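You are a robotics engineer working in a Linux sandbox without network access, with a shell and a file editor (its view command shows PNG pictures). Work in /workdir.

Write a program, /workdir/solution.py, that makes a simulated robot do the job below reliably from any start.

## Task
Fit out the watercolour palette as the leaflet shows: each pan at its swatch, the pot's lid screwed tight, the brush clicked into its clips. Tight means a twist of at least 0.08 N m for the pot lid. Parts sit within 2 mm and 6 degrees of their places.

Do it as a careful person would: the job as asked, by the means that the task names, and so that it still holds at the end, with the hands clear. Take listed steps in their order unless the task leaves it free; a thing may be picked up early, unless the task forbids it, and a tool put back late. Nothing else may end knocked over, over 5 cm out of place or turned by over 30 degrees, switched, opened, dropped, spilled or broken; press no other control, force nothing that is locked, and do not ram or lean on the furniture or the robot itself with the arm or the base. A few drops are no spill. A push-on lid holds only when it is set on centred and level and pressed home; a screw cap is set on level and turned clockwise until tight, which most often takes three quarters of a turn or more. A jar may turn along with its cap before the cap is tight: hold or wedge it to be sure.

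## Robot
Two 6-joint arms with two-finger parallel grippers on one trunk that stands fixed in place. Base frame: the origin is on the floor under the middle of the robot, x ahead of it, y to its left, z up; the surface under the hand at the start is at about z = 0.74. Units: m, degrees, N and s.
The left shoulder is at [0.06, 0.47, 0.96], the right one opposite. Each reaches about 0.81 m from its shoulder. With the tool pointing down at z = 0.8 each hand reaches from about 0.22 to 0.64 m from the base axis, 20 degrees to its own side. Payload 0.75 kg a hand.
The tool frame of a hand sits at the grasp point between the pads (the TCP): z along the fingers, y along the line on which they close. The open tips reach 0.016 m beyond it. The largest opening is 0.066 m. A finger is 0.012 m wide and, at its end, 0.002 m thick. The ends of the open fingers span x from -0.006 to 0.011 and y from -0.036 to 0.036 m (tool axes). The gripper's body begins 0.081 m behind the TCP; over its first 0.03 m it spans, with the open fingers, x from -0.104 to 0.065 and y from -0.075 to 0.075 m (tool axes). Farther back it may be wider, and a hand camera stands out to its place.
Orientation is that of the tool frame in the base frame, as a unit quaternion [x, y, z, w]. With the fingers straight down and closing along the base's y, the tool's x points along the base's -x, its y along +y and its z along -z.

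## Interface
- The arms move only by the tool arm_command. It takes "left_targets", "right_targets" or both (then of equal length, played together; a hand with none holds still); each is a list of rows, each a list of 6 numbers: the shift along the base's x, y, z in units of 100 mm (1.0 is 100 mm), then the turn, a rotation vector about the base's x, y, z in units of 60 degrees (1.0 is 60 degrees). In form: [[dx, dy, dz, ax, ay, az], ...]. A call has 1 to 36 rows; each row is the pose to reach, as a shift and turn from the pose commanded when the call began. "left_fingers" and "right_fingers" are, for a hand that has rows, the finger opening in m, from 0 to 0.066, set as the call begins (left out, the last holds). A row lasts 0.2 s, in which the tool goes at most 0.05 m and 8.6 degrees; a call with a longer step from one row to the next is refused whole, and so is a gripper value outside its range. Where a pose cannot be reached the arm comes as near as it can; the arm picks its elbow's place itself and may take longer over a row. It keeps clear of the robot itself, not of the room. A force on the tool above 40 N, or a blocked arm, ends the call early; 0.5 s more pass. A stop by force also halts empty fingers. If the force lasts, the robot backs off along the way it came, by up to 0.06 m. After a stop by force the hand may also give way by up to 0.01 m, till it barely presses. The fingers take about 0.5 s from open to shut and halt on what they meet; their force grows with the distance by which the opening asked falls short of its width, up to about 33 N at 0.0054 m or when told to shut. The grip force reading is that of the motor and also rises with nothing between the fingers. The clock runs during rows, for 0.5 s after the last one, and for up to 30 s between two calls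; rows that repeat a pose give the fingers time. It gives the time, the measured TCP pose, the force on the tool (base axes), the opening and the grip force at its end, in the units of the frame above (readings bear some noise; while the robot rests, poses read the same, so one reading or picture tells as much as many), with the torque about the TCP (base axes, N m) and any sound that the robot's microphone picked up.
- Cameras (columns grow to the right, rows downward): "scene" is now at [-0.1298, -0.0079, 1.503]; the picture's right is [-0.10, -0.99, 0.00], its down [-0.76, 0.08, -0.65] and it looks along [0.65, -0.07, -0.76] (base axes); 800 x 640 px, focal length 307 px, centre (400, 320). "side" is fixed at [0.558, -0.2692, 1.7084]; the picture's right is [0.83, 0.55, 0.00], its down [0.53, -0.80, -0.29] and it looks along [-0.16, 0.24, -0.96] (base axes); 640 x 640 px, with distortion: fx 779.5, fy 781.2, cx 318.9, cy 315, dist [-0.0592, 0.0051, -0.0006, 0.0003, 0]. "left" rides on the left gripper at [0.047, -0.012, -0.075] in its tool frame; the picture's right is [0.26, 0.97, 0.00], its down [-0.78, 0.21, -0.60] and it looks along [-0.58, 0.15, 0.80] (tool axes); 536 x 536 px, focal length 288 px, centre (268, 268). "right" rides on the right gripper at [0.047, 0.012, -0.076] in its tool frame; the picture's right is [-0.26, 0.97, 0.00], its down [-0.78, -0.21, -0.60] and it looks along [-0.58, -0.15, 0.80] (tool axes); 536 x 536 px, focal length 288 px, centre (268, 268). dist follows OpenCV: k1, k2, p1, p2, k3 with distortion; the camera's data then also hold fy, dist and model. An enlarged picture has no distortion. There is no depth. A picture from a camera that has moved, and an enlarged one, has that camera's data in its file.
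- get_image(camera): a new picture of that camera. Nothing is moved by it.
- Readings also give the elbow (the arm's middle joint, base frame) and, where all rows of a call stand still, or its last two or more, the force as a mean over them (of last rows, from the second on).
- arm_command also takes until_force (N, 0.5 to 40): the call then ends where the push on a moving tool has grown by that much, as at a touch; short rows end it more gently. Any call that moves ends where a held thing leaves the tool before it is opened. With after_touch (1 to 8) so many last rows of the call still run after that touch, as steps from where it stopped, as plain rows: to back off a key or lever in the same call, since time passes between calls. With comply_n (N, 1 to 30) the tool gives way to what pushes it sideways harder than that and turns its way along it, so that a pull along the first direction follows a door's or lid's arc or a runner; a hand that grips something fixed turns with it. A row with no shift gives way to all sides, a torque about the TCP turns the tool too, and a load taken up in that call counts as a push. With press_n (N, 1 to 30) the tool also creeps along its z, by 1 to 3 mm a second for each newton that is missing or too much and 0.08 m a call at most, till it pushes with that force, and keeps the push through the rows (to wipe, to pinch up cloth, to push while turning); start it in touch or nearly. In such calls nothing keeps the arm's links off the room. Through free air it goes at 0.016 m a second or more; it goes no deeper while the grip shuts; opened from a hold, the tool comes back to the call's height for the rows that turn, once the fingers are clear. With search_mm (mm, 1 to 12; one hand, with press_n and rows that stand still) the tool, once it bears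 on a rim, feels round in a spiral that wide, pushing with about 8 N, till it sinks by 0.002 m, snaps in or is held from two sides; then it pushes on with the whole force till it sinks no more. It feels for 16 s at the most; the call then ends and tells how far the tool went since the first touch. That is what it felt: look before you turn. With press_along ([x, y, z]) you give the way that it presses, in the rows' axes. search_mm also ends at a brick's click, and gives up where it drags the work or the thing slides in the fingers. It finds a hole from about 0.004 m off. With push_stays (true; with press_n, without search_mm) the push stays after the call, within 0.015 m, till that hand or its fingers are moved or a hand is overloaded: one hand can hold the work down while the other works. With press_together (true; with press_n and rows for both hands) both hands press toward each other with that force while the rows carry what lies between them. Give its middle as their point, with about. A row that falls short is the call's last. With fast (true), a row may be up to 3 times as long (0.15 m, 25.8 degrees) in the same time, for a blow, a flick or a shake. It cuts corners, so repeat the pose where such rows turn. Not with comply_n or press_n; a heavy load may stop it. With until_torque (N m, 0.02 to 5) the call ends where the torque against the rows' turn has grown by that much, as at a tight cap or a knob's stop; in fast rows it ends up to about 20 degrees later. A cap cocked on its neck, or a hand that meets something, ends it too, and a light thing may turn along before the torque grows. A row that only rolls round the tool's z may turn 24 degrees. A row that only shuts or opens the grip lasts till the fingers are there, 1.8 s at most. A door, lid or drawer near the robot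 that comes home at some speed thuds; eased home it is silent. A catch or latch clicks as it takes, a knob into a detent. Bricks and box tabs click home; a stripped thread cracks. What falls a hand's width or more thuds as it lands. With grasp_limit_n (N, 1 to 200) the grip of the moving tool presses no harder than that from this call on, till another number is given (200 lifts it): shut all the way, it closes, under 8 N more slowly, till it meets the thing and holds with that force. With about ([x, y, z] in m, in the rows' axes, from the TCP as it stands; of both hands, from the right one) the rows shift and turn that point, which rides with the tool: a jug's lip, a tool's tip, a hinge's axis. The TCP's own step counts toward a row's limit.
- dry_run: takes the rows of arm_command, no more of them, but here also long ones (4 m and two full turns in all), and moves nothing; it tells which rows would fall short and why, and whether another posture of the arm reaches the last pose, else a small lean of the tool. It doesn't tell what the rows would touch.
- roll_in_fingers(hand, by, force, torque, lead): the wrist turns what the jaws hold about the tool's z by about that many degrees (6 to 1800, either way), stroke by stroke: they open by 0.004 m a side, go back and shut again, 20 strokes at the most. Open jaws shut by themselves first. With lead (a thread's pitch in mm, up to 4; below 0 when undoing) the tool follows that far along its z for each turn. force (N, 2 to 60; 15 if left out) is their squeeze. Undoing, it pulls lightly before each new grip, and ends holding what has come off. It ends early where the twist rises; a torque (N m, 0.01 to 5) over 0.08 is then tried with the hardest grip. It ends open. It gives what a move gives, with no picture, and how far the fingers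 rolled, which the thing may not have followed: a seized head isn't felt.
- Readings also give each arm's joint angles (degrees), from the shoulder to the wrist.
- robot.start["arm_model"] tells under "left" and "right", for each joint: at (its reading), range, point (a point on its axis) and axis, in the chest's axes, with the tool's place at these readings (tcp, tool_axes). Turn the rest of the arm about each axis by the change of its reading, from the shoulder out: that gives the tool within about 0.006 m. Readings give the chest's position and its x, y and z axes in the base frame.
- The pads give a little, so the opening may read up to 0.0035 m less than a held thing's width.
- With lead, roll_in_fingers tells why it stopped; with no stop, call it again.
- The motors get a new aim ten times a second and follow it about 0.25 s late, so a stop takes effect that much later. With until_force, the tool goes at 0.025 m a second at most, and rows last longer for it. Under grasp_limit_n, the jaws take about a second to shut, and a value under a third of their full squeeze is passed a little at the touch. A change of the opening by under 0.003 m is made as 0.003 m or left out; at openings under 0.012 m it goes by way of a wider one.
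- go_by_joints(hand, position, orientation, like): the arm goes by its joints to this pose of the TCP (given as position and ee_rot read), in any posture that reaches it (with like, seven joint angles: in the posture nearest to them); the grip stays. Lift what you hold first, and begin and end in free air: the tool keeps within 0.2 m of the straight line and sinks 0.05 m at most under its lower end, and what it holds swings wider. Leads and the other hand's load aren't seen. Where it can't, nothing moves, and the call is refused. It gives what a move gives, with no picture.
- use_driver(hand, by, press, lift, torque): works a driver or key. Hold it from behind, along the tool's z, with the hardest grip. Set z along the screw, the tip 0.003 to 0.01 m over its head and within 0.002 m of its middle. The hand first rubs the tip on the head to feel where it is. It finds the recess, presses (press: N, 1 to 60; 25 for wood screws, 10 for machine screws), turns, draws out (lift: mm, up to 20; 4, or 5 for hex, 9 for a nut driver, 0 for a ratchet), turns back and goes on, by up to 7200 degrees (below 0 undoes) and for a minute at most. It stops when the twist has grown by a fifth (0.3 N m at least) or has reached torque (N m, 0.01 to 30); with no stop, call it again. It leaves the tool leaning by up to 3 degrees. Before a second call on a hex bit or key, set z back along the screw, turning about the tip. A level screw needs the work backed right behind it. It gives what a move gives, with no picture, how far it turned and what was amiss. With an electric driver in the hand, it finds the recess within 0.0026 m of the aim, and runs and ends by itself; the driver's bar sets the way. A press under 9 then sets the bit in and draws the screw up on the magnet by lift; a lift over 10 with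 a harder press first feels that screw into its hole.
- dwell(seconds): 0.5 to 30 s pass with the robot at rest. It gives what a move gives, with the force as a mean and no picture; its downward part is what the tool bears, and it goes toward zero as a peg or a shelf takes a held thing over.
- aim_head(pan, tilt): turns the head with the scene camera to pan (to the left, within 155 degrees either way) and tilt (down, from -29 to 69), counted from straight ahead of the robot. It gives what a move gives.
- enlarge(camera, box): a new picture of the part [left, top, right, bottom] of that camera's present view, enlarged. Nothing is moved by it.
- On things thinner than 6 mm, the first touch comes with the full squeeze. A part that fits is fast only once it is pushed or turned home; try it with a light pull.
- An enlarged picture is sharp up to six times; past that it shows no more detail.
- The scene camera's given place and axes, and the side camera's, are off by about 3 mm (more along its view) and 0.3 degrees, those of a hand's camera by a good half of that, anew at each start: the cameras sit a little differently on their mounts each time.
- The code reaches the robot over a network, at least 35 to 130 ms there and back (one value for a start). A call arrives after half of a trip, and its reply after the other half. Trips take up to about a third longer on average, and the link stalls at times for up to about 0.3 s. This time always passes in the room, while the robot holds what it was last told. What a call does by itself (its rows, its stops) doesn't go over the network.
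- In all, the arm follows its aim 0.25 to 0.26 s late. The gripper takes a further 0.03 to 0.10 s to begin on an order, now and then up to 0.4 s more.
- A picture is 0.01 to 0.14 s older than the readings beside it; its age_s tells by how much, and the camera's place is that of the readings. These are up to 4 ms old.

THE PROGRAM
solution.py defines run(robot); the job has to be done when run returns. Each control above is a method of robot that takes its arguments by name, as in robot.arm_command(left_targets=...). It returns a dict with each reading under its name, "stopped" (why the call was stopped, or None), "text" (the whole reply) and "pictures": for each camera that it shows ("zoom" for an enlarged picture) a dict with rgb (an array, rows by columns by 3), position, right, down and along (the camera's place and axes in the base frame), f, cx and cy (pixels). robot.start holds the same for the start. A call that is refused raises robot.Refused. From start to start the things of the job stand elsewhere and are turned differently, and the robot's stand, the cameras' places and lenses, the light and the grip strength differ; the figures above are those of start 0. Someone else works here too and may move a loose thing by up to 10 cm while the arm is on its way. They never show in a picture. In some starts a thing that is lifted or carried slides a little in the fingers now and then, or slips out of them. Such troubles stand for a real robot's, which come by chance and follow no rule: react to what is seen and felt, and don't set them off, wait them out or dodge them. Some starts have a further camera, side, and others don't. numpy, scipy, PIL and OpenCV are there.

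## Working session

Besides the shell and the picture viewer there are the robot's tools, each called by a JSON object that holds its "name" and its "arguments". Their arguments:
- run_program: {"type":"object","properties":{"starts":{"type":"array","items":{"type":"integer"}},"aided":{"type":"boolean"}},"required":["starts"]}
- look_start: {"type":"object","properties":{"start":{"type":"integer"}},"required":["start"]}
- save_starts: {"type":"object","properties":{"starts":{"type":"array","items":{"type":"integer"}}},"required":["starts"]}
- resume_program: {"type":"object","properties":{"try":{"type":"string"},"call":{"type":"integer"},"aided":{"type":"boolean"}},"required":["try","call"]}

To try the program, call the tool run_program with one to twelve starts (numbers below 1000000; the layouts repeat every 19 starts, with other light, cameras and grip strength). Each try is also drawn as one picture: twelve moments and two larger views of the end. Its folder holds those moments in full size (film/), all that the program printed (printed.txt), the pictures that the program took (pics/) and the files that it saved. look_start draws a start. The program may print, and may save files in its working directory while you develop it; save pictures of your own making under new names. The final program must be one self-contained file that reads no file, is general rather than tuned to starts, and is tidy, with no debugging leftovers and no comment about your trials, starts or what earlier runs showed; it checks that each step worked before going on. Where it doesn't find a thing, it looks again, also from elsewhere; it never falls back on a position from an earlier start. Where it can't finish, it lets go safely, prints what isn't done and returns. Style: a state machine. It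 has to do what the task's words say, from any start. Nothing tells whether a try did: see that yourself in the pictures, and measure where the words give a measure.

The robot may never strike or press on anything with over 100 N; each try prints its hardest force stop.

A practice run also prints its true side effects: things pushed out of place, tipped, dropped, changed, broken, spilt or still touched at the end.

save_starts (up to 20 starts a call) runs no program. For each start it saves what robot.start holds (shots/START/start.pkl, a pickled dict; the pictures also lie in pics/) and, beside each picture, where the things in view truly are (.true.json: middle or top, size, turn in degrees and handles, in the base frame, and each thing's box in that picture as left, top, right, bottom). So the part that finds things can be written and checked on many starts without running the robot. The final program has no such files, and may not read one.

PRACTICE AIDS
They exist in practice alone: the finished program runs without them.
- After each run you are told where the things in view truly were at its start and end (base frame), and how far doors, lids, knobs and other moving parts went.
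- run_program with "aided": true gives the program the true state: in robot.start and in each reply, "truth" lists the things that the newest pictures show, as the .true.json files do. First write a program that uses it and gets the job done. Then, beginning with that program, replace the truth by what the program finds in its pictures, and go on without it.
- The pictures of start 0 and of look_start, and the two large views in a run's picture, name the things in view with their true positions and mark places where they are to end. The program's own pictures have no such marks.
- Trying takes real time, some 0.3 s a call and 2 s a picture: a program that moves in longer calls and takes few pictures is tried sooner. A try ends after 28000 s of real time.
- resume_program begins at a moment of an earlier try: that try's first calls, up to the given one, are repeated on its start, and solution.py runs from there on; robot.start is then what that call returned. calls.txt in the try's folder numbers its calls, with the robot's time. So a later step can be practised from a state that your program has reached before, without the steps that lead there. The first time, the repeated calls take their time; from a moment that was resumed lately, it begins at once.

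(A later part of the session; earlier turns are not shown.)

```bash
cd /workdir; ls; wc -l src/*.py; cat build.sh; cat src/00_head.py src/10_shapes.py
```

```text
build.sh
dev
lay.py
pics
runs
shots
solution.py
src
src_bak_020
src_bak_029
src_bak_032
src_bak_034
start0
v
   86 src/00_head.py
  284 src/10_shapes.py
  224 src/20_vision.py
  304 src/30_arm.py
  181 src/40_bench.py
  119 src/50_plan.py
  548 src/60_job.py
 1746 total
#!/bin/sh
# ./build.sh final  -> clean program;  ./build.sh [extra files] -> with the practice wrapper
cd /workdir
if [ "$1" = final ]; then cat src/*.py | grep -v -E '(^ +note\(|# note\($)' > solution.py; else cat src/*.py dev/debug.py "$@" > solution.py; fi
python3 -c "import solution"
"""Fit out the watercolour palette: pans, mixing dish, pot, lid and brush, in the leaflet's order.

The head camera finds the things. Each hand camera then measures a part against the fingers and
against its place by fitting edge models to the picture, which also calibrates that arm.
Poses are 4x4 matrices in metres; shapes are written down in millimetres.
"""
import copy
import enum
import functools
import itertools

import cv2
import numpy as np
from scipy.ndimage import gaussian_filter1d, maximum_filter
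from scipy.optimize import linear_sum_assignment
from scipy.spatial.transform import Rotation

MM = 0.001
DEG = np.pi / 180
X, Y, Z = np.eye(3)
inv = np.linalg.inv
norm = np.linalg.norm


# ---------------------------------------------------------------- poses

def rot(vector):
    return cv2.Rodrigues(np.asarray(vector, float))[0]


def rotvec(matrix):
    return Rotation.from_matrix(matrix[:3, :3]).as_rotvec()


def frame(rotation=np.eye(3), position=(0, 0, 0)):
    pose = np.eye(4)
    pose[:3, :3], pose[:3, 3] = rotation, position
    return pose


def shift(x=0.0, y=0.0, z=0.0):
    return frame(position=(x, y, z))


def turn(axis, angle):
    return frame(rot(np.asarray(axis) * angle))


def flat(x, y, z, yaw):
    return frame(rot(Z * yaw), (x, y, z))


def twist(vector):
    return frame(rot(vector[3:]), vector[:3])


def untwist(pose):
    return np.r_[pose[:3, 3], rotvec(pose)]


def apply(pose, points):
    return np.asarray(points) @ pose[:3, :3].T + pose[:3, 3]


def levelled(pose):
    return flat(*pose[:3, 3], yaw_of(pose))


def resting(pose):
    """The pose made level, unless it clearly leans."""
    return levelled(pose) if tilt_of(pose) < 6 * DEG else pose


def yaw_of(pose):
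    return np.arctan2(pose[1, 0], pose[0, 0])


def tilt_of(pose):
    return np.arccos(np.clip(pose[2, 2], -1, 1))


def spread(side, height, tilt, yaw):
    """Covariance of a pose in its own frame, from standard deviations in mm and degrees."""
    return np.diag(np.r_[np.array([side, side, height]) * MM, np.array([tilt, tilt, yaw]) * DEG] ** 2)


# ---------------------------------------------------------------- the things

TABLE = 0.740
PALETTE_TOP = 0.754


def box(half_x, half_y, x=0.0, y=0.0):
    return np.array([[-1, -1], [1, -1], [1, 1], [-1, 1]]) * [half_x, half_y] + [x, y]


def ring(radius, corners=32, x=0.0, y=0.0):
    angles = np.arange(corners) * 2 * np.pi / corners
    return np.stack([np.cos(angles), np.sin(angles)], 1) * radius + [x, y]


def prism(corners, bottom, top):
    return np.vstack([np.c_[corners, np.full(len(corners), z)] for z in (bottom, top)]) * MM


def patch(half_x, half_y, x=0.0, y=0.0, z=0.0):
    grid = itertools.product(np.linspace(-half_x, half_x, 7), np.linspace(-half_y, half_y, 7), [0])
    return (np.array(list(grid)) + [x, y, z]) * MM


class Outline:
    """Points along edges. Sign 1: brighter on the left of the way, as seen; -1: darker; 0: either."""

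    def __init__(self, spacing, eye=(0, 0, 1)):
        self.spacing, self.eye, self.rows = spacing, np.array(eye) / MM, []

    def line(self, start, end, sign):
        start, end = np.array(start, float), np.array(end, float)
        length = norm(end - start)
        count = max(1, int(length / self.spacing - 0.5))
        offsets = (np.arange(count) - (count - 1) / 2) * self.spacing
        way = (end - start) / length
        self.rows.append(np.c_[((start + end) / 2 + offsets[:, None] * way) * MM,
                               np.tile(np.r_[way, sign], (count, 1))])
        return self

    def loop(self, corners, z, sign, facing=(-1, 1)):
        """The sides of an anticlockwise polygon whose outsides face the eye by a cosine in this range."""
        for start, end in zip(corners, np.roll(corners, -1, 0)):
            view = self.eye - np.r_[(start + end) / 2, z]
            outward = np.array([end[1] - start[1], start[0] - end[0], 0])
            if facing[0] <= view @ outward / (norm(view) * norm(outward)) <= facing[1]:
                self.line((*start, z), (*end, z), sign)
        return self

    def arrays(self):
        rows = np.vstack(self.rows)
        return rows[:, :3], rows[:, 3:6], rows[:, 6]


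NEAR, FAR = (0, 1), (-1, 0)


class Model:
    """Something that is found by its edges."""

    @staticmethod
    def tone(colours):
        """The channels in which its edges show best."""
        return colours


class Palette(Model):
    """Origin in the middle of its top face; x runs from the first swatch to the last."""
    symmetry = 1
    columns = (np.arange(8) - 3.5) * 28
    body = prism(box(120, 110), -14, 0)
    shelf, insert = prism(box(120, 110), -14, -5), prism(box(120, 96, 0, 14), -14, 0)
    recesses = [box(12.4, 18.4, x, -2) for x in columns] + [box(51, 21, -50, -54), ring(22.2, 12, 75, -58)]
    swatches = [patch(8, 10, x, 43) for x in columns]
    face = np.vstack([patch(0.5, 20, x + 14, 60) for x in columns[:-1]])

    def __init__(self):
        self.top = self.printed(Outline(3))
        for recess in self.recesses:
            self.top.loop(recess, 0, 0)

    def printed(self, outline):
        outline.loop(box(114.1, 40.1, 0, 63.95), 0.4, 1)
        for x in self.columns:
            corners = np.c_[box(11.35, 15, x, 43.75), np.full(4, 0.4)]
            for k in (3, 0, 1):
                outline.line(corners[k], corners[(k + 1) % 4], -1)
        outline.line((120, -82, 0), (120, 110, 0), 0).line((120, 110, 0), (-120, 110, 0), 0)
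        return outline.line((-120, 110, 0), (-120, -82, 0), 0).line((-120, -109.6, -5.3), (120, -109.6, -5.3), 0)

    def edges(self, eye, coarse):
        outline = self.printed(Outline(4, eye))
        if not coarse:
            for recess in self.recesses:
                outline.loop(recess, 0, -1, (-1, -0.15))
            for x in (-120, 120):
                outline.line((x, -110, -5), (x, -82, -5), 0)
            if eye[1] + 82 * MM < -0.2 * eye[2]:
                outline.line((-120, -82, 0), (120, -82, 0), 1)
        return outline.arrays()


class FilledPalette(Model):
    """The palette as it shows from over its shelf, where the pans hide most of its own edges."""

    def __init__(self, seats):
        self.seats = [seat[:3, 3] for seat in seats]

    def edges(self, eye, coarse):
        outline = Outline(2).line((-120, -82, 0), (120, -82, 0), 0).line((-120, -109.6, -5.3), (120, -109.6, -5.3), 0)
        pieces = [outline.arrays()]
        for seat in self.seats:
            points, tangents, signs = PAN.edges(eye - seat, coarse)
            pieces.append((points + seat, tangents, signs))
        return [np.concatenate(arrays) for arrays in zip(*pieces)]


class Shape(Model):
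    """A part, with its origin in the middle of its top face.

    It is held across its y, at hold_x, with the fingertips so deep below its origin. variants are the
    turns after which it is the same as before, and levels the heights at which it may lie. leeway is
    how far from its seat, sideways and in height, it may be measured and still count as seated.
    rivals is how many places in a picture are worth a closer look when it is sought.
    """
    heading, hold_x, squeeze, rivals = 0, 0.0, 15, 4
    leeway = (1.8 * MM, 2 * MM)
    leans = (0, 10, -10, 20, -20, 27, -27, 33, -33, 38)

    @property
    def variants(self):
        count = self.symmetry or 24
        return [turn(Z, k * 2 * np.pi / count) for k in range(count)]


class Pan(Shape):
    symmetry = 2
    size, depth, play = np.array([24, 36, 13.5]) * MM, 8 * MM, 0.4 * MM
    levels = [TABLE + 13.5 * MM]
    body = prism(box(12, 18), -13.5, 0.5)
    face = patch(7, 13)
    top = Outline(1.5).loop(box(12, 18), 0, 1).loop(box(10.5, 16.5), 0, -1)

    def edges(self, eye, coarse):
        outline, paint = Outline(2, eye).loop(box(11.86, 17.86), 0, 1), box(10.45, 16.47)
        return outline.loop(paint, 0, -1, NEAR).loop(paint, 0.5, -1, FAR).arrays()


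class OverturnedPan(Shape):
    """A pan on its paint, or on its side with the paint towards x. rolls about y tip it onto the next face."""
    symmetry, rivals = 2, 20
    leans = (0, 20, -20, 30, -30, 38, -38, 44)

    def __init__(self, width, height, rolls):
        self.size, self.depth, self.rolls = np.array([width, 36, height]) * MM, (height / 2 + 3) * MM, rolls
        self.levels = [TABLE + height * MM]
        self.corners = box(width / 2 - 0.14, 17.86)
        self.body, self.face = prism(self.corners, -height, 0), patch(width / 2 - 2, 14)
        self.top = Outline(1.5).loop(self.corners, 0, 1)

    def edges(self, eye, coarse):
        outline = Outline(2, eye).loop(self.corners, 0, 1, FAR).loop(self.corners, 0, 0, NEAR)
        outline.spacing = 6
        outline.loop(self.corners, -self.size[2] / MM, 0, (0.15, 1))
        if self is PAN_ON_SIDE and eye[0] > 0.15 * norm(eye):
            paint = np.c_[np.full(4, 6.75), box(16.47, 10.45, 0, -12)]
            for start, end in zip(paint, np.roll(paint, -1, 0)):
                outline.line(start, end, -1)
        return outline.arrays()


class Dish(Shape):
    symmetry = 2
    size, depth, play = np.array([100, 40, 16]) * MM, 10 * MM, 1 * MM
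    levels = [TABLE + 16 * MM]
    body = prism(box(50, 20), -16, 0)
    face = np.vstack([patch(45, 1, 0, y) for y in (-17, 17)])

    def __init__(self):
        self.top = self.outline(Outline(2))

    @staticmethod
    def outline(outline):
        for x in (-32, 0, 32):
            outline.loop(ring(13.45, 24, x), 0, -1)
        return outline.loop(box(50, 20), 0, 1)

    def edges(self, eye, coarse):
        return self.outline(Outline(3, eye)).arrays()


class Pot(Shape):
    symmetry = 0
    size, depth, play = np.array([41.2, 41.2, 39]) * MM, 24 * MM, 0.8 * MM
    levels = [TABLE + 39 * MM]
    body = np.vstack([prism(ring(20.6, 16), -39, -11), prism(ring(17.6, 16), -11, 0)])
    face = prism(ring(16.5), 0, 0)
    top = Outline(1.5).loop(ring(17.6, 48), 0, 0).loop(ring(15.4, 48), 0, 0)

    def edges(self, eye, coarse):
        outline = Outline(3, eye).loop(ring(17.6), 0, 0).loop(ring(15.4), 0, 0)
        return outline.loop(ring(20.6), -11, 0, (0.05, 1)).loop(ring(17.6), -9.5, 0, (0.2, 1)).arrays()


class Lid(Shape):
    symmetry = 0
    size, depth, leans = np.array([43, 43, 13]) * MM, 9 * MM, (0,)
    levels, squeeze, leeway = [TABLE + 13 * MM], 33, (2.5 * MM, 1.5 * MM)
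    body = prism(ring(21.5, 16), -13, 0)
    face = patch(12, 12)
    top = Outline(1.5).loop(ring(21, 48), 0, 0)

    def edges(self, eye, coarse):
        outline = Outline(3, eye).loop(ring(21.4), -0.7, -1, FAR).loop(ring(21.4), -12.6, -1, (0.1, 1))
        return outline.loop(ring(20.5), 0, 1, (0.1, 1)).arrays()


class Brush(Shape):
    """Origin on its axis, at the point that belongs midway between the clips; x towards the tip."""
    symmetry = 1
    size, depth, heading, hold_x = np.array([168, 9, 9]) * MM, 4 * MM, 180, 4 * MM
    variants = [turn(X, roll * DEG) for roll in (0, 10, -10, 20, -20, 30, -30, 38, -38)]
    levels, squeeze, leeway = [TABLE + 12.5 * MM, TABLE + 4.5 * MM], 33, (2.5 * MM, 4 * MM)
    body = prism(box(84, 4.5, 4), -4.5, 4.5)
    face = patch(55, 1.5, -14, 0, 3)
    ferrule, past_butt = patch(5, 1, 60, 0, 2.5), patch(4, 1, -88, 0, 2.5)

    @staticmethod
    def tone(colours):
        """Redness: wood, brass, shadows and the table all come out near zero."""
        return np.maximum(colours @ [[1], [-2.2], [1.2]], 0)

    def edges(self, eye, coarse):
        """The outline of the red handle."""
        up = np.r_[0, eye[1:]] / norm(eye[1:])
        left = np.cross(up, X)
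        outline = Outline(5)
        for side in (-1, 1):
            outline.line(-80 * X + 4.4 * side * left, 52 * X + 4.4 * side * left, -side)
        outline.spacing = 0.5
        for x, bulge, sign in ((-79.5, -up if eye[0] < -80 * MM else up, 1), (52, up, -1)):
            angles = np.linspace(0.9, -0.9, 9)
            arc = [x * X + 4.1 * (np.cos(angle) * bulge + np.sin(angle) * left) for angle in angles]
            for start, end in zip(arc, arc[1:]):
                outline.line(start, end, sign)
        return outline.arrays()


class Fingers(Model):
    """The gripper in its tool frame."""
    tip = 16 * MM
    pad = 3.8 * MM

    @staticmethod
    def finger(side, gap):
        sections = [(16, -1, 8.7, 0, 2.5), (-30, -17, 23, 4, 26), (-50, -22, 29, 5, 30), (-66, -17, 27, 6, 30)]
        return np.array([(x, side * (gap / MM / 2 + y), z) for z, *span in sections
                         for x in span[:2] for y in span[2:]]) * MM

    @staticmethod
    @functools.cache
    def hull(gap):
        """Points on the outside of the fingertips, and of the rest of the hand."""
        ends = np.stack([Fingers.finger(side, gap).reshape(4, 4, 3) for side in (-1, 1)], 1).reshape(4, 8, 3)
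        tips = np.linspace(ends[0], ends[1], 16)[:8].reshape(-1, 4, 3)
        rest = np.vstack([ends[1:].reshape(-1, 3), prism(box(30, 75), -110, -81), prism(box(18, 30, 47), -100, -66),
                          prism(box(22, 22, -82), -135, -92), prism(ring(45, 8), -220, -160)])
        return np.vstack([*tips, *(tips[:, :2] + tips[:, 2:]) / 2]), rest

    @staticmethod
    def edges(eye, coarse):
        outline = Outline(1.5)
        for side in (-1, 1):
            corners = [(-10, 35.5, -9), (-1, 33, 16), (8.66, 33, 16), (8.66, 36.05, 16), (12.8, 44.2, -4)]
            corners = np.array(corners) * [1, side, 1]
            for k in (0, 1, 3):
                outline.line(corners[k], corners[k + 1], side)
        return outline.arrays()


PALETTE, PAN, DISH, POT, LID, BRUSH = Palette(), Pan(), Dish(), Pot(), Lid(), Brush()
OVERTURNED = PAN_ON_SIDE, PAN_ON_PAINT = OverturnedPan(13.5, 24, (-60,)), OverturnedPan(24, 13.5, (-76, 76))
```

```bash
cd /workdir; cat src/20_vision.py
```

```text
# ---------------------------------------------------------------- pictures

class Shot:
    """A picture, the pose of its camera, and a mask of what the robot or a part hides in it."""

    def __init__(self, picture, pose=None):
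        self.rgb = picture["rgb"].astype(np.float32)
        self.focal = picture["f"]
        self.centre = np.array([picture["cx"], picture["cy"]])
        axes = np.stack([picture["right"], picture["down"], picture["along"]], 1)
        given = frame(Rotation.from_matrix(axes).as_matrix(), picture["position"])
        self.pose = given if pose is None else pose
        self.hidden = np.zeros(self.rgb.shape[:2], np.uint8)
        self.hidden[:3] = self.hidden[-3:] = self.hidden[:, :3] = self.hidden[:, -3:] = 1

    def taken_from(self, pose):
        other = copy.copy(self)
        other.pose = pose
        return other

    def project(self, points):
        local = (points - self.pose[:3, 3]) @ self.pose[:3, :3]
        return local[..., :2] / np.maximum(local[..., 2:], 1e-4) * self.focal + self.centre

    def hide(self, points, margin=2):
        hull = cv2.convexHull(np.clip(self.project(points), -9000, 9000).astype(np.int32))
        cv2.fillConvexPoly(self.hidden, hull, 1)
        cv2.polylines(self.hidden, [hull], True, 1, 2 * margin + 1)

    def shows(self, pixels):
        height, width = self.hidden.shape
        columns = np.clip(pixels[..., 0], 0, width - 1).astype(int)
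        rows = np.clip(pixels[..., 1], 0, height - 1).astype(int)
        return self.hidden[rows, columns] == 0

    def sample(self, pixels):
        pixels = np.clip(pixels - 0.5, -9, 9000).astype(np.float32)
        return cv2.remap(self.rgb, pixels[..., 0], pixels[..., 1], cv2.INTER_LINEAR,
                         borderMode=cv2.BORDER_REPLICATE)

    def colour(self, pose, points):
        """Median colour at these points of a thing, or None where too few of them show."""
        pixels = self.project(apply(pose, points))
        pixels = pixels[self.shows(pixels)]
        return np.median(self.sample(pixels[None])[0], 0) if len(pixels) > 0.2 * len(points) else None

    def from_above(self, pose, half, step):
        """The picture laid onto the xy plane of a pose: colours (rows are y) and where they show."""
        x, y = np.meshgrid(*[np.arange(-round(h / step), round(h / step) + 1) * step for h in half])
        pixels = self.project(apply(pose, np.stack([x, y, 0 * x], -1)))
        return self.sample(pixels), self.shows(pixels)

    def edges_near(self, pixels, normals, signs, reach, tone):
        """Offsets along the normals to the strongest edge of the right sign, and which were found."""
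        steps = np.arange(-reach - 2, reach + 2.01, 0.5)
        line = pixels[:, None] + normals[:, None] * steps[:, None]
        along = normals[:, None, ::-1] * [1, -1]
        profile = tone(sum(self.sample(line + along * k) for k in (-1, 0, 1)) / 3)
        slope = 2 * gaussian_filter1d(profile, 1.5, axis=1, order=1)
        strength = norm(slope, axis=2) * (slope.sum(2) * signs[:, None] >= 0)
        score = np.sqrt(strength) * np.exp(-0.5 * (steps / reach) ** 2) * self.shows(line)
        score[:, 1:-1] *= (strength[:, 1:-1] >= strength[:, 2:]) & (strength[:, 1:-1] >= strength[:, :-2])
        score[:, :4] = score[:, -4:] = 0
        best, index = score.argmax(1).clip(1, len(steps) - 2), np.arange(len(pixels))
        before, peak, after = (strength[index, best + k] for k in (-1, 0, 1))
        fraction = np.clip(0.5 * (before - after) / np.minimum(before - 2 * peak + after, -1e-6), -1, 1)
        return steps[best] + 0.5 * fraction, (score[index, best] > 0) & (peak > 7)


class Fit:
    """The pose of a shape that best explains its edges in a picture, starting from a guess.

    info is what the picture alone tells about the pose; support is the share of the edge points in
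    view that lie on an edge, and seen the share of all its edge points that are in view.
    """

    def __init__(self, shot, shape, guess, covariance, reaches=(6, 4, 2.5, 1.5), start=None):
        self.pose = guess if start is None else start
        self.info, self.support, self.seen = np.zeros((6, 6)), 0.0, 0.0
        prior, bloom = np.diag(np.r_[np.zeros(6), 1 / 0.3 ** 2]), 0.2
        prior[:6, :6] = inv(covariance)
        points, tangents, signs = shape.edges(apply(inv(self.pose), shot.pose[:3, 3]), reaches[0] > 8)
        for reach in reaches:
            pixels = shot.project(apply(self.pose, points))
            along = shot.project(apply(self.pose, points + tangents * 1e-4)) - pixels
            normals = along[:, ::-1] * [1, -1] / (norm(along, axis=1)[:, None] + 1e-12)
            visible = shot.shows(pixels)
            self.seen = visible.mean()
            offsets, found = shot.edges_near(pixels, normals, signs, reach, shape.tone)
            found &= visible
            if found.sum() < 8:
                self.support = 0.0
                return
            local, normal, sign = points[found], normals[found], signs[found]
            target = pixels[found] + normal * offsets[found, None]
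            moved = [shot.project(apply(self.pose @ twist(step), local)) for step in np.eye(6) * 1e-5]
            jacobian = np.stack([((m - pixels[found]) * normal).sum(1) / 1e-5 for m in moved] + [-sign], 1)
            noise = (0.2 * reach) ** 2 * max(1.0, found.sum() / 25)
            for _ in range(4):
                error = ((target - shot.project(apply(self.pose, local))) * normal).sum(1) + bloom * sign
                weighted = jacobian.T / (noise * (1 + (error / (0.25 * reach)) ** 2))
                off = np.r_[untwist(inv(guess) @ self.pose), bloom - 0.2]
                step = np.linalg.solve(weighted @ jacobian + prior, weighted @ error - prior @ off)
                self.pose, bloom = self.pose @ twist(step[:6]), bloom + step[6]
        info = weighted @ jacobian
        self.info = info[:6, :6] - np.outer(info[:6, 6], info[6, :6]) / (info[6, 6] + prior[6, 6])
        self.support = (abs(error) < 0.8).sum() / visible.sum()

    @property
    def score(self):
        return self.support * np.sqrt(self.seen)


def best_fit(shot, shape, guess, covariance, starts, reaches=(8, 5, 3, 2, 1.5)):
    """The best of the fits from several starting poses; a near perfect one ends the search."""
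    fits = []
    for start in starts:
        fits.append(Fit(shot, shape, guess, covariance, reaches, start))
        if fits[-1].support > 0.93:
            return fits[-1]
    return max(fits, key=lambda fit: fit.score)


def leaning(shot, shape, fit):
    """This fit, or a much better one that is free to lean, as a part does that lies on an edge."""
    if fit.support > 0.92 or shape is PALETTE:
        return fit
    doubt = spread(6, 6, 12, 6 if shape.symmetry else 0.1)
    free = Fit(shot, shape, fit.pose, doubt, (8, 5, 3, 2, 1.5, 1.5))
    return free if free.support > max(0.85, fit.support + 0.1) else fit


def matches(shot, shape, centre, half, count):
    """Level poses in a box round a point at which the shape's top face matches edges in the picture."""
    step = 2 * MM if shape is PALETTE else MM
    image, shown = shot.from_above(shift(*centre), half, step)
    image = cv2.GaussianBlur(image, (0, 0), 0.7)
    dx, dy = (cv2.Sobel(image, -1, *order, scale=1 / 8) for order in ((1, 0), (0, 1)))
    weight = cv2.erode(shown.astype(np.uint8), np.ones((5, 5))) / ((dx ** 2 + dy ** 2).sum(2) + 8.0 ** 2)
    fields = (dx ** 2 - dy ** 2).sum(2) * weight, (2 * dx * dy).sum(2) * weight
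    points, tangents, _ = shape.top.arrays()
    radius = norm(points[:, :2], axis=1).max()
    size = int(radius / step) + 2
    yaws = np.arange(0, 2 * np.pi / shape.symmetry, 2 * step / radius) if shape.symmetry else np.zeros(1)
    best, best_yaw = np.full(shown.shape, -1.0), np.zeros(shown.shape)
    for yaw in yaws:
        cells = np.rint(apply(turn(Z, yaw), points)[:, :2] / step).astype(int) + size
        angles = 2 * (np.arctan2(tangents[:, 1], tangents[:, 0]) + yaw)
        score = 0
        for field, part in zip(fields, (np.cos(angles), np.sin(angles))):
            kernel = np.zeros((2 * size + 1,) * 2, np.float32)
            np.add.at(kernel, (cells[:, 1], cells[:, 0]), -part / len(points))
            score = score + cv2.filter2D(field, -1, kernel, borderType=cv2.BORDER_CONSTANT)
        best_yaw[score > best] = yaw
        best = np.maximum(best, score)
    peaks = np.argwhere(best == maximum_filter(best, 11))
    peaks = peaks[np.argsort(-best[tuple(peaks.T)])[:count]]
    middle = np.array(shown.shape) // 2
    return [flat(*(centre + np.r_[(peak - middle)[::-1] * step, 0]), best_yaw[tuple(peak)]) for peak in peaks]


def brush_matches(shot, centre, half):
    """Level poses at which the brush would cover a long red streak, one of their ends meeting."""
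    image, shown = shot.from_above(shift(*centre), half, MM)
    red, green, blue = cv2.GaussianBlur(image, (0, 0), 1).transpose(2, 0, 1)
    mask = (shown & (red - green > 0.22 * red + 5 + 2 * np.maximum(green - blue, 0))).astype(np.uint8)
    count, labels = cv2.connectedComponents(cv2.morphologyEx(mask, cv2.MORPH_CLOSE, np.ones((5, 5))))
    poses = []
    for label in 1 + np.flatnonzero(np.bincount(labels.ravel())[1:] > 150):
        cells = (np.argwhere(labels == label) - np.array(shown.shape) // 2)[:, ::-1] * MM + centre[:2]
        middle = cells.mean(0)
        length, width = np.linalg.svd(cells - middle, full_matrices=False)[2]
        if np.ptp(cells @ length) > 45 * MM and np.std(cells @ width) < 4 * MM:
            for way in (length, -length):
                along = (cells - middle) @ way
                for x in (along.max() - 52 * MM, along.min() + 80 * MM):
                    poses.append(flat(*(middle + x * way), centre[2], np.arctan2(way[1], way[0])))
    return poses


def brush_looks_right(shot, pose, face):
    """The handle is red and ends at the butt; the brass ferrule tells which way round it lies."""
    ends = [shot.colour(pose, points) for points in (BRUSH.ferrule, BRUSH.past_butt)]
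    ferrule, past_butt = (0.17 if end is None else (end[1] - end[2]) / (end[0] + 1) for end in ends)
    red = [colour is not None and BRUSH.tone(colour)[0] > 0.3 * colour[0] for colour in (face, *ends)]
    return red == [True, False, False] and ferrule > past_butt + 0.05


def looks_right(shot, shape, pose):
    """Whether a thing whose edges fit also has the shape's colours."""
    face = shot.colour(pose, shape.face)
    if face is None:
        return False
    if shape is BRUSH:
        return brush_looks_right(shot, pose, face)
    white = np.percentile(shot.rgb[::4, ::4].mean(2), 98)
    if shape is LID:
        return face.mean() < 0.7 * white and np.ptp(face) < 0.15 * white
    if shape in OVERTURNED:
        return face.min() > 0.5 * white and np.ptp(face) < 0.22 * white
    return shape is not DISH or face.min() > 0.5 * white


def search(shot, shape, centre, half, count):
    """Fits of the things of this shape that lie in a box round a point, the best first."""
    centre = np.asarray(centre)
    guesses = brush_matches(shot, centre, half) if shape is BRUSH else matches(shot, shape, centre, half, count)
    guesses += [guess @ turn(Z, np.pi) for guess in guesses if shape is PAN_ON_SIDE]
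    fits = [Fit(shot, shape, guess, spread(3, 1, 0.5, 4), (5, 3, 2, 1.5, 1.5)) for guess in guesses]
    kept = []
    for fit in sorted((leaning(shot, shape, fit) for fit in fits), key=lambda fit: -fit.score):
        alone = all(norm(fit.pose[:2, 3] - other.pose[:2, 3]) > 15 * MM for other in kept)
        if alone and fit.support > 0.68 and fit.seen > 0.4 and looks_right(shot, shape, fit.pose):
            kept.append(fit)
    return kept


def paint_misfit(colour, swatch):
    """How badly a paint matches a swatch, allowing for other light and some glare."""
    terms = np.vstack([np.c_[swatch, np.ones(3)], [30, 0], [0, 0.2]])
    wanted = np.r_[colour, 30, 0]
    return norm(terms @ np.linalg.lstsq(terms, wanted, rcond=None)[0] - wanted)
```

```bash
cd /workdir; cat src/30_arm.py src/40_bench.py
```

```text
# ---------------------------------------------------------------- the arms

DOWN = frame(np.diag([-1.0, 1, -1]))
WIDE_OPEN = 0.066
CAMERA_MOUNTS = {
    "left": frame(Rotation.from_quat([-0.249, -0.1915, 0.5789, 0.7525]).as_matrix(), (0.0473, -0.0126, -0.0755)),
    "right": frame(Rotation.from_quat([-0.1915, -0.249, 0.7525, 0.5789]).as_matrix(), (0.0473, 0.0126, -0.0755)),
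}


class Trouble(Exception):
    """A step did not work."""


def about_y(angle):
    c, s = np.cos(angle), np.sin(angle)
    return np.array([[c, 0, s], [0, 1, 0], [-s, 0, c]])


def about_z(angle):
    c, s = np.cos(angle), np.sin(angle)
    return np.array([[c, -s, 0], [s, c, 0], [0, 0, 1]])


def wrapped(angle):
    return (angle + np.pi) % (2 * np.pi) - np.pi


class Link:
    """The robot, its newest readings and what it has heard."""

    def __init__(self, robot):
        self.robot, self.now, self.sounds = robot, robot.start, ""

    def call(self, name, **arguments):
        reply = getattr(self.robot, name)(**arguments)
        if "left_position" in reply:
            self.now = reply
        self.sounds += f" {reply.get('heard') or ''}".rstrip()
        return reply

    def picture(self, camera, box=None):
        if box is None:
            return self.call("get_image", camera=camera)["pictures"][camera]
        return self.call("enlarge", camera=camera, box=[int(edge) for edge in box])["pictures"]["zoom"]


class Arm:
    """One arm with its hand camera. Poses are true ones: the readings, corrected by what it has seen.

    The joints sag and stick, so each is aimed past its goal by its sag and its play.
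    """
    PLAY = np.array([0.11, 0.7, 0.32, 0.1, 0.2, 0.13]) * DEG
    STIFFNESS = np.array([70, 250, 370, 30, 80, 15])
    LOWEST = np.array([-120, -60, 19, -110, 15, -173]) * DEG
    HIGHEST = np.array([120, 69.5, 170, 110, 124, 173]) * DEG

    def __init__(self, link, hand):
        self.link, self.hand = link, hand
        start = link.robot.start
        model = start["arm_model"][hand]
        points = np.array(model["point"] + [model["tcp"]]) + start["chest position"]
        self.shoulder = points[1]
        self.upper, self.fore, self.length = norm(np.diff(points[[1, 3, 5, 7]], axis=0), axis=1)
        self.crank = np.arccos((points[3, 2] - points[1, 2]) / self.upper) - model["at"][1] * DEG
        self.errors = np.zeros(9)
        self.doubt = np.diag(np.r_[np.array([1.3, 0.8, 0.9, 3.5, 3, 3.5]) * DEG, np.array([6, 4, 2]) * MM] ** 2)
        self.random = np.random.default_rng(0)
        self.mount, self.mount_known = CAMERA_MOUNTS[hand], False
        self.wish = self.joints
        self.aim = self.inverse(shift(*start[hand + "_position"]) @ shift(z=6 * MM) @ DOWN)
        self.bias, self.load = np.zeros(6), np.zeros(6)
        self.aim_known = True
        self.in_hand = None
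        self.held = None
        self.find_mount(start["pictures"][hand])

    # kinematics

    def forward(self, q):
        base = about_z(q[0])
        forearm = base @ about_y(q[1] + q[2])
        tool = forearm @ about_z(q[3]) @ about_y(q[4]) @ about_z(q[5])
        elbow = self.shoulder + self.upper * (base @ about_y(q[1] + self.crank))[:, 2]
        return frame(tool, elbow + self.fore * forearm[:, 2] + self.length * tool[:, 2])

    def inverse(self, pose):
        wrist = pose[:3, 3] - self.length * pose[:3, 2] - self.shoulder
        a, b, d = self.upper, self.fore, norm(wrist)
        azimuth, polar = np.arctan2(wrist[1], wrist[0]), np.arccos(wrist[2] / d)
        upper = polar - np.arccos(min(1, (a * a + d * d - b * b) / (2 * a * d)))
        fore = polar + np.arccos(min(1, (b * b + d * d - a * a) / (2 * b * d)))
        r = (about_z(azimuth) @ about_y(fore)).T @ pose[:3, :3]
        return np.array([azimuth, upper - self.crank, fore - upper + self.crank, np.arctan2(r[1, 2], r[0, 2]),
                         np.arccos(np.clip(r[2, 2], -1, 1)), np.arctan2(r[2, 1], -r[2, 0])])

    def true_pose(self, q, errors):
        return shift(*errors[6:]) @ self.forward(q + errors[:6])

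    def solve(self, pose):
        """The joint readings at which the tool truly has this pose."""
        return wrapped(self.inverse(shift(*-self.errors[6:]) @ pose) - self.errors[:6])

    def nearest(self, pose):
        """Joint readings within the limits; a pose that is too far is drawn in at its own height."""
        for _ in range(100):
            q = self.solve(pose)
            if q[1] <= self.HIGHEST[1] and q[2] >= self.LOWEST[2]:
                break
            pose = shift(*0.002 * (self.shoulder - pose[:3, 3])[:2]) @ pose
        return np.clip(q, self.LOWEST, self.HIGHEST)

    def strain(self, pose):
        """0 for an easy pose, growing towards the joints' limits; infinite with too little to spare."""
        q = self.solve(pose)
        spare = np.minimum(q - self.LOWEST, self.HIGHEST - q)
        return np.inf if spare.min() < 3 * DEG else (np.maximum(0, 1.5 - spare / (10 * DEG)) ** 2).sum()

    def sag(self, q):
        upper, fore = np.sin(q[1] + self.crank), np.sin(q[1] + q[2])
        tool = self.forward(q)[:2, 2] @ [np.cos(q[0]), np.sin(q[0])]
        return self.bias + np.array([0, -1.14 * upper - 0.32 * fore + 0.16 * tool, -0.26 * fore - 0.51 * tool,
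                                     0, -0.28 * tool, 0]) * DEG

    def give(self, q, push):
        """How far the joints give way when the tool pushes downwards with this force."""
        drop = [self.forward(q)[2, 3] - self.forward(q + step)[2, 3] for step in np.eye(6) * 1e-5]
        return push * np.array(drop) / 1e-5 / self.STIFFNESS

    # readings

    @property
    def joints(self):
        now = self.link.now
        return self.inverse(frame(Rotation.from_quat(now[self.hand + "_ee_rot"]).as_matrix(),
                                  now[self.hand + "_position"]))

    @property
    def pose(self):
        return self.true_pose(self.joints, self.errors)

    @property
    def gap(self):
        return self.link.now[self.hand + "_finger_gap"]

    @property
    def force(self):
        return self.link.now[self.hand + "_wrist_force"][2]

    @property
    def torque(self):
        return self.link.now[self.hand + "_ft_torque"][2]

    # seeing

    def find_mount(self, picture):
        """Where the camera sits, from the open fingertips in its picture."""
        shot = Shot(picture, CAMERA_MOUNTS[self.hand])
        starts = [shift(x, y) for x, y in itertools.product((0, -2.5 * MM, 2.5 * MM), repeat=2)]
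        fit = best_fit(shot, Fingers, np.eye(4), spread(1.5, 1.5, 0.12, 0.12), starts)
        if fit.support > 0.8:
            self.mount, self.mount_known = inv(fit.pose) @ shot.pose, True

    def shoot(self):
        picture = self.link.picture(self.hand)
        if not self.mount_known and self.gap > WIDE_OPEN - MM:
            self.find_mount(picture)
        shot = Shot(picture, self.pose @ self.mount)
        for side in (-1, 1):
            shot.hide(apply(self.pose, Fingers.finger(side, self.gap)))
        return shot

    def likely_cameras(self, count):
        """Poses that the camera may truly have, drawn from what is known of the joint offsets."""
        draws = self.random.multivariate_normal(self.errors, 1.5 * self.doubt, count)
        return [self.true_pose(self.joints, errors) @ self.mount for errors in (self.errors, *draws)]

    def learn(self, fit, known, covariance):
        """Refine the joint offsets by a thing just seen, whose pose is known so well; gives its pose anew."""
        q, relative = self.joints, inv(self.pose) @ fit.pose

        def misfit(errors):
            return untwist(inv(known) @ self.true_pose(q, errors) @ relative)

        noise = inv(fit.info + np.eye(6)) + covariance + spread(0.8, 0.8, 0.2, 0.15)
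        slope = np.stack([(misfit(self.errors + step) - misfit(self.errors)) / 1e-5 for step in np.eye(9) * 1e-5], 1)
        gain = self.doubt @ slope.T @ inv(slope @ self.doubt @ slope.T + noise)
        self.errors = self.errors - gain @ misfit(self.errors)
        self.doubt = self.doubt - gain @ slope @ self.doubt
        self.doubt += np.diag(np.r_[np.full(6, 0.03 * DEG), np.full(3, 0.2 * MM)] ** 2)
        return self.pose @ relative

    # moving

    def sweep(self, start, end, step=0.03):
        """Poses between two, the wrist going straight while the hand turns the way that its roll allows."""
        change = self.solve(end) - self.solve(start)
        yaw = np.arctan2(end[1, 1], end[0, 1]) - np.arctan2(start[1, 1], start[0, 1])
        yaw = change[0] - change[5] + wrapped(yaw - change[0] + change[5])
        rest = rotvec(about_z(-yaw) @ end[:3, :3] @ start[:3, :3].T)
        first, last = (pose[:3, 3] - self.length * pose[:3, 2] * [1, 1, 0] for pose in (start, end))
        count = int(max(norm(last - first), np.hypot(yaw, norm(rest)) * 0.26) / step) + 1
        poses = []
        for share in np.arange(1, count + 1) / count:
            tool = about_z(share * yaw) @ rot(share * rest) @ start[:3, :3]
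            poses.append(frame(tool, first + share * (last - first) + self.length * tool[:, 2] * [1, 1, 0]))
        return poses

    def follow(self, poses, pressing=False, push=0.0):
        """Go through these poses. While pressing, go on from the last goal instead of from the reading."""
        wish = self.wish if pressing else self.joints
        slack = self.aim - wish - self.sag(wish) - self.load
        self.load = self.give(wish, push)
        aims = []
        for goal in map(self.nearest, poses):
            band = self.PLAY + np.maximum(0, abs(slack) - self.PLAY) * np.exp(-abs(goal - wish) / (3 * DEG))
            slack = np.clip(slack + 12 * (goal - wish), np.where(slack < 0, -band, -self.PLAY),
                            np.where(slack > 0, band, self.PLAY))
            if push:
                slack = self.PLAY * [0, 1, 0, 0, 0, 0]
            aims.append(goal + self.sag(goal) + slack + self.load)
            wish = goal
        self.wish = wish
        aims.append(aims[-1])
        while aims:
            rows, reached = self.rows_towards(aims)
            self.command(rows)
            self.aim = reached
        if not pressing:
            self.bias += 0.25 * np.clip(wish - self.joints, -0.5 * DEG, 0.5 * DEG)

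    def rows_towards(self, aims):
        """Takes as many aims off the list as fit into one call; gives their rows and the last of them."""
        origin, reached, rows = self.forward(self.aim), self.aim, [np.zeros(6)]
        while aims and len(rows) <= 36 and norm(rows[-1][3:]) < 2.5:
            pose = self.forward(aims[0])
            row = np.r_[(pose[:3, 3] - origin[:3, 3]) * 10, rotvec(pose @ inv(origin)) / (60 * DEG)]
            if norm((row - rows[-1])[:3]) > 0.49 or norm((row - rows[-1])[3:]) > 0.141:
                aims.insert(0, (reached + aims[0]) / 2)
            else:
                rows.append(row)
                reached = aims.pop(0)
        return rows[1:], reached

    def command(self, rows, fingers=None, **options):
        options[self.hand + "_targets"] = np.asarray(rows, float).tolist()
        if fingers is not None:
            options[self.hand + "_fingers"] = float(np.clip(fingers, 0, WIDE_OPEN))
        reply = self.link.call("arm_command", **options)
        if reply["stopped"] or "out of reach" in reply["text"]:
            self.wish, self.load, self.aim_known = self.joints, np.zeros(6), False
            self.aim = self.wish + self.sag(self.wish)
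            raise Trouble(f"the {self.hand} hand was stopped: {reply['stopped'] or 'out of reach'}")

    def renew_aim(self):
        """A stop leaves the commanded pose unknown; a move by the joints sets it outright."""
        pose = self.forward(self.aim)
        self.link.call("go_by_joints", hand=self.hand, position=pose[:3, 3].tolist(),
                       orientation=Rotation.from_matrix(pose[:3, :3]).as_quat().tolist())
        self.aim_known = True

    def go(self, *goals, pressing=False, push=0.0):
        """Go through these poses on straight ways."""
        poses = [self.true_pose(self.wish, self.errors) if pressing else self.pose]
        for goal in goals:
            poses += self.sweep(poses[-1], goal)
        self.follow(poses[1:], pressing, push)

    def settle(self, goal, sideways, height, tries=5):
        """Go to a pose nearby, and correct until the tool is this close to it or bears on something."""
        for _ in range(tries):
            off, turned = self.pose[:3, 3] - goal[:3, 3], rotvec(self.pose @ inv(goal))
            close = norm(off[:2]) < sideways and abs(off[2]) < height and norm(turned) < 0.8 * DEG
            if close or off[2] > 0 and self.force > 14:
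                return
            self.go(goal)

    def tipped(self, goal, corner, tilt, offset):
        """The tool's pose that has the held part tilted about a corner, and shifted, from where goal has it."""
        return goal @ self.in_hand @ frame(rot(tilt), corner + offset) @ shift(*-corner) @ inv(self.in_hand)

    def at_own_height(self, goal):
        return shift(z=self.pose[2, 3] - goal[2, 3]) @ goal

    def feel_down(self, goal):
        """Sink towards a pose in small steps until the tool is there or bears on something."""
        bias = self.bias.copy()
        for _ in range(10 + int((self.pose - goal)[2, 3] / (2 * MM))):
            height = self.pose[2, 3]
            self.go(shift(z=-2 * MM) @ self.at_own_height(goal))
            lag = (self.aim - self.joints - self.sag(self.joints))[1]
            bears = height - self.pose[2, 3] < 0.6 * MM and (lag > 1.3 * DEG or self.force > 9)
            if bears or self.pose[2, 3] < goal[2, 3]:
                break
        self.bias, self.wish = bias, self.joints

    def ease_off(self):
        if self.load.any():
            self.go(self.pose)

    def set_fingers(self, opening, **options):
        self.command([np.zeros(6)], opening, **options)


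# ---------------------------------------------------------------- the bench

BASE_PLATE = prism(box(100, 600, 80), 740, 835)


class Part:
    """A part, with its seat in the palette's frame, and its pose while it lies loose and is known."""

    def __init__(self, name, shape, x, y, z, swatch=None):
        self.name, self.shape, self.swatch = name, shape, swatch
        self.seat = shift(x * MM, y * MM, z * MM)
        self.pose = None
        self.tried = self.placed = False
        self.failed = []


class Bench:
    """What is known of the table: the palette, the parts, and the height of all that is in the way."""
    MIDDLE, HALF = np.array([0.44, -0.04]), np.array([0.30, 0.52])

    def __init__(self):
        self.pans = [Part(f"pan {k + 1}", PAN, x, -2, 7.7, k) for k, x in enumerate(PALETTE.columns)]
        self.pot, self.lid = Part("pot", POT, 75, -58, 33.2), Part("lid", LID, 75, -58, 38)
        self.brush = Part("brush", BRUSH, 0, -96, 2.8)
        self.parts = self.pans + [Part("mixing dish", DISH, -50, -54, 10.2), self.pot, self.lid, self.brush]
        self.palette = self.swatches = None
        self.clutter = np.full(np.add(self.cells(self.MIDDLE + self.HALF), 1), TABLE, np.float32)
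        self.heights = None

    @property
    def waiting(self):
        return [part for part in self.parts if not part.placed]

    def seat(self, part):
        return self.palette @ part.seat

    def where(self, part):
        return self.seat(part) if part.placed else part.pose

    def off_seat(self, part, pose):
        """How far a pose is from the part's seat, sideways and upwards."""
        off = apply(inv(self.seat(part)), pose[:3, 3])
        return norm(off[:2]), off[2]

    def on_palette(self, pose):
        return (abs(apply(inv(self.palette), pose[:3, 3])[:2]) < [0.115, 0.105]).all()

    def on_leaflet(self, pose):
        return self.clutter[self.cells(pose[:3, 3])] > TABLE + 0.03

    def astray(self, part):
        """Whether the part lies on the palette, away from its own seat."""
        return part.pose is not None and self.on_palette(part.pose) and self.off_seat(part, part.pose)[0] > 8 * MM

    def on_neck(self, lid_pose, highest=5.5 * MM):
        sideways, height = self.off_seat(self.lid, lid_pose)
        return self.pot.placed and sideways < 6 * MM and height < highest

    def hide_placed(self, shot, but=()):
        for part in self.parts:
            if part.placed and part not in but:
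                shot.hide(apply(self.seat(part), part.shape.body))

    def lower_than(self, pose):
        """The parts that, on their seats, cannot hide a top face at this pose."""
        return [part for part in self.parts if self.seat(part)[2, 3] < pose[2, 3] - MM]

    def misfits(self, shot, pose, points=PAN.face):
        """How much worse than its best match a paint matches each swatch."""
        colour = shot.colour(pose, points)
        if colour is None:
            return np.zeros(8)
        misfits = np.array([paint_misfit(colour, swatch) for swatch in self.swatches])
        return misfits - misfits.min()

    # finding things

    def lying(self, shot, shape, centre, half, count):
        """Fits of the things of this shape that lie on the table or on the palette, the best first."""
        fits = [fit for level in shape.levels for fit in search(shot, shape, (*centre, level), half, count)
                if not self.on_palette(fit.pose) and not self.on_leaflet(fit.pose)]
        if (abs(self.palette[:2, 3] - centre) < np.add(half, 0.15)).all():
            level = shape.levels[-1] + PALETTE_TOP - TABLE
            fits += [fit for fit in search(shot, shape, (*self.palette[:2, 3], level), (0.15, 0.15), count + 4)
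                     if self.on_palette(fit.pose) and fit.support > 0.8]
        return sorted(fits, key=lambda fit: -fit.score)

    def forget_gone(self, shot):
        """Forget the loose parts whose places the picture shows without them."""
        for part in self.parts:
            if not part.placed and part.pose is not None:
                fit = Fit(shot, part.shape, part.pose, spread(3, 1, 0.5, 2), (5, 3, 2, 1.5))
                if fit.seen > 0.6 and fit.support < 0.65:
                    part.pose = None

    def at_seat(self, shot, part):
        """The part's pose if the picture shows it at its seat, else None."""
        fit = Fit(shot, part.shape, self.seat(part), spread(2, 1, 0.5, 2), (5, 3, 2, 1.5))
        there = fit.support > 0.62 and self.off_seat(part, fit.pose)[0] < 4 * MM
        painted = part.shape is not PAN or self.misfits(shot, fit.pose)[part.swatch] < 8
        return fit.pose if there and painted and looks_right(shot, part.shape, fit.pose) else None

    def register(self, shot, centre, half):
        """Find the missing parts that a picture shows at their seats or in a box round a point."""
        for part in self.waiting:
            if part.pose is None and part.tried:
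                part.shape = PAN if part in self.pans else part.shape
                part.pose = self.at_seat(shot, part)
            if part.pose is not None:
                shot.hide(apply(part.pose, part.shape.body))
        self.match_pans(shot, centre, half)
        for part in self.waiting:
            if part.pose is None:
                shapes = [part.shape] if part not in self.pans else OVERTURNED if part.tried else []
                self.find(shot, part, shapes, centre, half)

    def match_pans(self, shot, centre, half):
        """Give each missing pan the one in the picture that has its swatch's colour."""
        pans = [pan for pan in self.pans if self.where(pan) is None]
        fits = self.lying(shot, PAN, centre, half, len(pans) + 6) if pans else []
        misfits = np.array([self.misfits(shot, fit.pose) for fit in fits]).reshape(-1, 8)
        misfits = misfits[:, [pan.swatch for pan in pans]]
        for row, column in zip(*linear_sum_assignment(np.minimum(misfits, 10))):
            if misfits[row, column] < 5:
                pans[column].pose = fits[row].pose

    def find(self, shot, part, shapes, centre, half):
        """Take the best fit of any of these shapes for the part."""
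        found = [(fit, shape) for shape in shapes for fit in self.lying(shot, shape, centre, half, shape.rivals)]
        if found:
            fit, part.shape = max(found, key=lambda pair: pair[0].score)
            part.pose = fit.pose
            shot.hide(apply(part.pose, part.shape.body))

    # keeping clear

    def map_clutter(self, shot):
        """Take what is neither bare table nor a known thing for low clutter, or far back for the leaflet."""
        shot.hide(apply(self.palette, PALETTE.body), 4)
        for part in self.parts:
            if self.where(part) is not None:
                shot.hide(apply(self.where(part), part.shape.body), 4)
        odd = []
        for level in (PALETTE_TOP, TABLE):
            image, shown = shot.from_above(shift(*self.MIDDLE, level), self.HALF, MM)
            red, green, blue = cv2.GaussianBlur(image, (0, 0), 1.2).transpose(2, 0, 1)
            blueness = (blue - red) / (blue + red + 1)
            odd.append(shown * (np.median(blueness[shown]) - blueness))
        paper = (odd[1] > 0.04) & (green > np.median(green[shown]))
        paper[:, :self.cells([0.57, 0])[1]] = False
        behind = np.cumsum(cv2.morphologyEx(paper.astype(np.uint8), cv2.MORPH_OPEN, np.ones((9, 5))), 1) > 0
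        leaflet = behind * 0.012 + np.cumsum(behind, 1) * MM / np.tan(20 * DEG)
        self.clutter = (TABLE + np.maximum(leaflet, 0.015 * (np.minimum(*odd) > 0.08))).astype(np.float32)

    def cells(self, points):
        cells = np.rint((np.asarray(points)[..., :2] - self.MIDDLE + self.HALF) / MM).astype(int)
        cells = np.clip(cells, 0, np.rint(2 * self.HALF / MM).astype(int))
        return cells[..., 1], cells[..., 0]

    def map_heights(self, but=None):
        """Heights of all but one part: as they are, with a narrow margin, and with a wide one."""
        bodies = [BASE_PLATE + 12 * MM * Z, apply(self.palette, PALETTE.shelf), apply(self.palette, PALETTE.insert)]
        bodies += [apply(self.where(part), part.shape.body) for part in self.parts
                   if part is not but and self.where(part) is not None]
        heights = self.clutter.copy()
        for body in sorted(bodies, key=lambda body: body[:, 2].max()):
            hull = cv2.convexHull(np.stack(self.cells(body)[::-1], 1).astype(np.int32))
            cv2.fillConvexPoly(heights, hull, float(body[:, 2].max()))
        self.heights = [heights, cv2.dilate(heights, np.ones((7, 7))), cv2.dilate(heights, np.ones((25, 25))) + 0.01]

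    def overlap(self, points, margin):
        """By how many millimetres these points dip into the heights."""
        return max(0.0, (self.heights[margin][self.cells(points)] - points[:, 2]).max() / MM)

    def crowding(self, tool, gap):
        """0 where the hand has room, growing as it comes close to things or into them."""
        tips, rest = (apply(tool, points) for points in Fingers.hull(gap))
        return (3 * max(0, self.overlap(tips, 0) - 3) + 0.4 * max(0, self.overlap(tips, 1) - 3)
                + 3 * self.overlap(rest, 0) + 0.15 * self.overlap(rest, 2))
```

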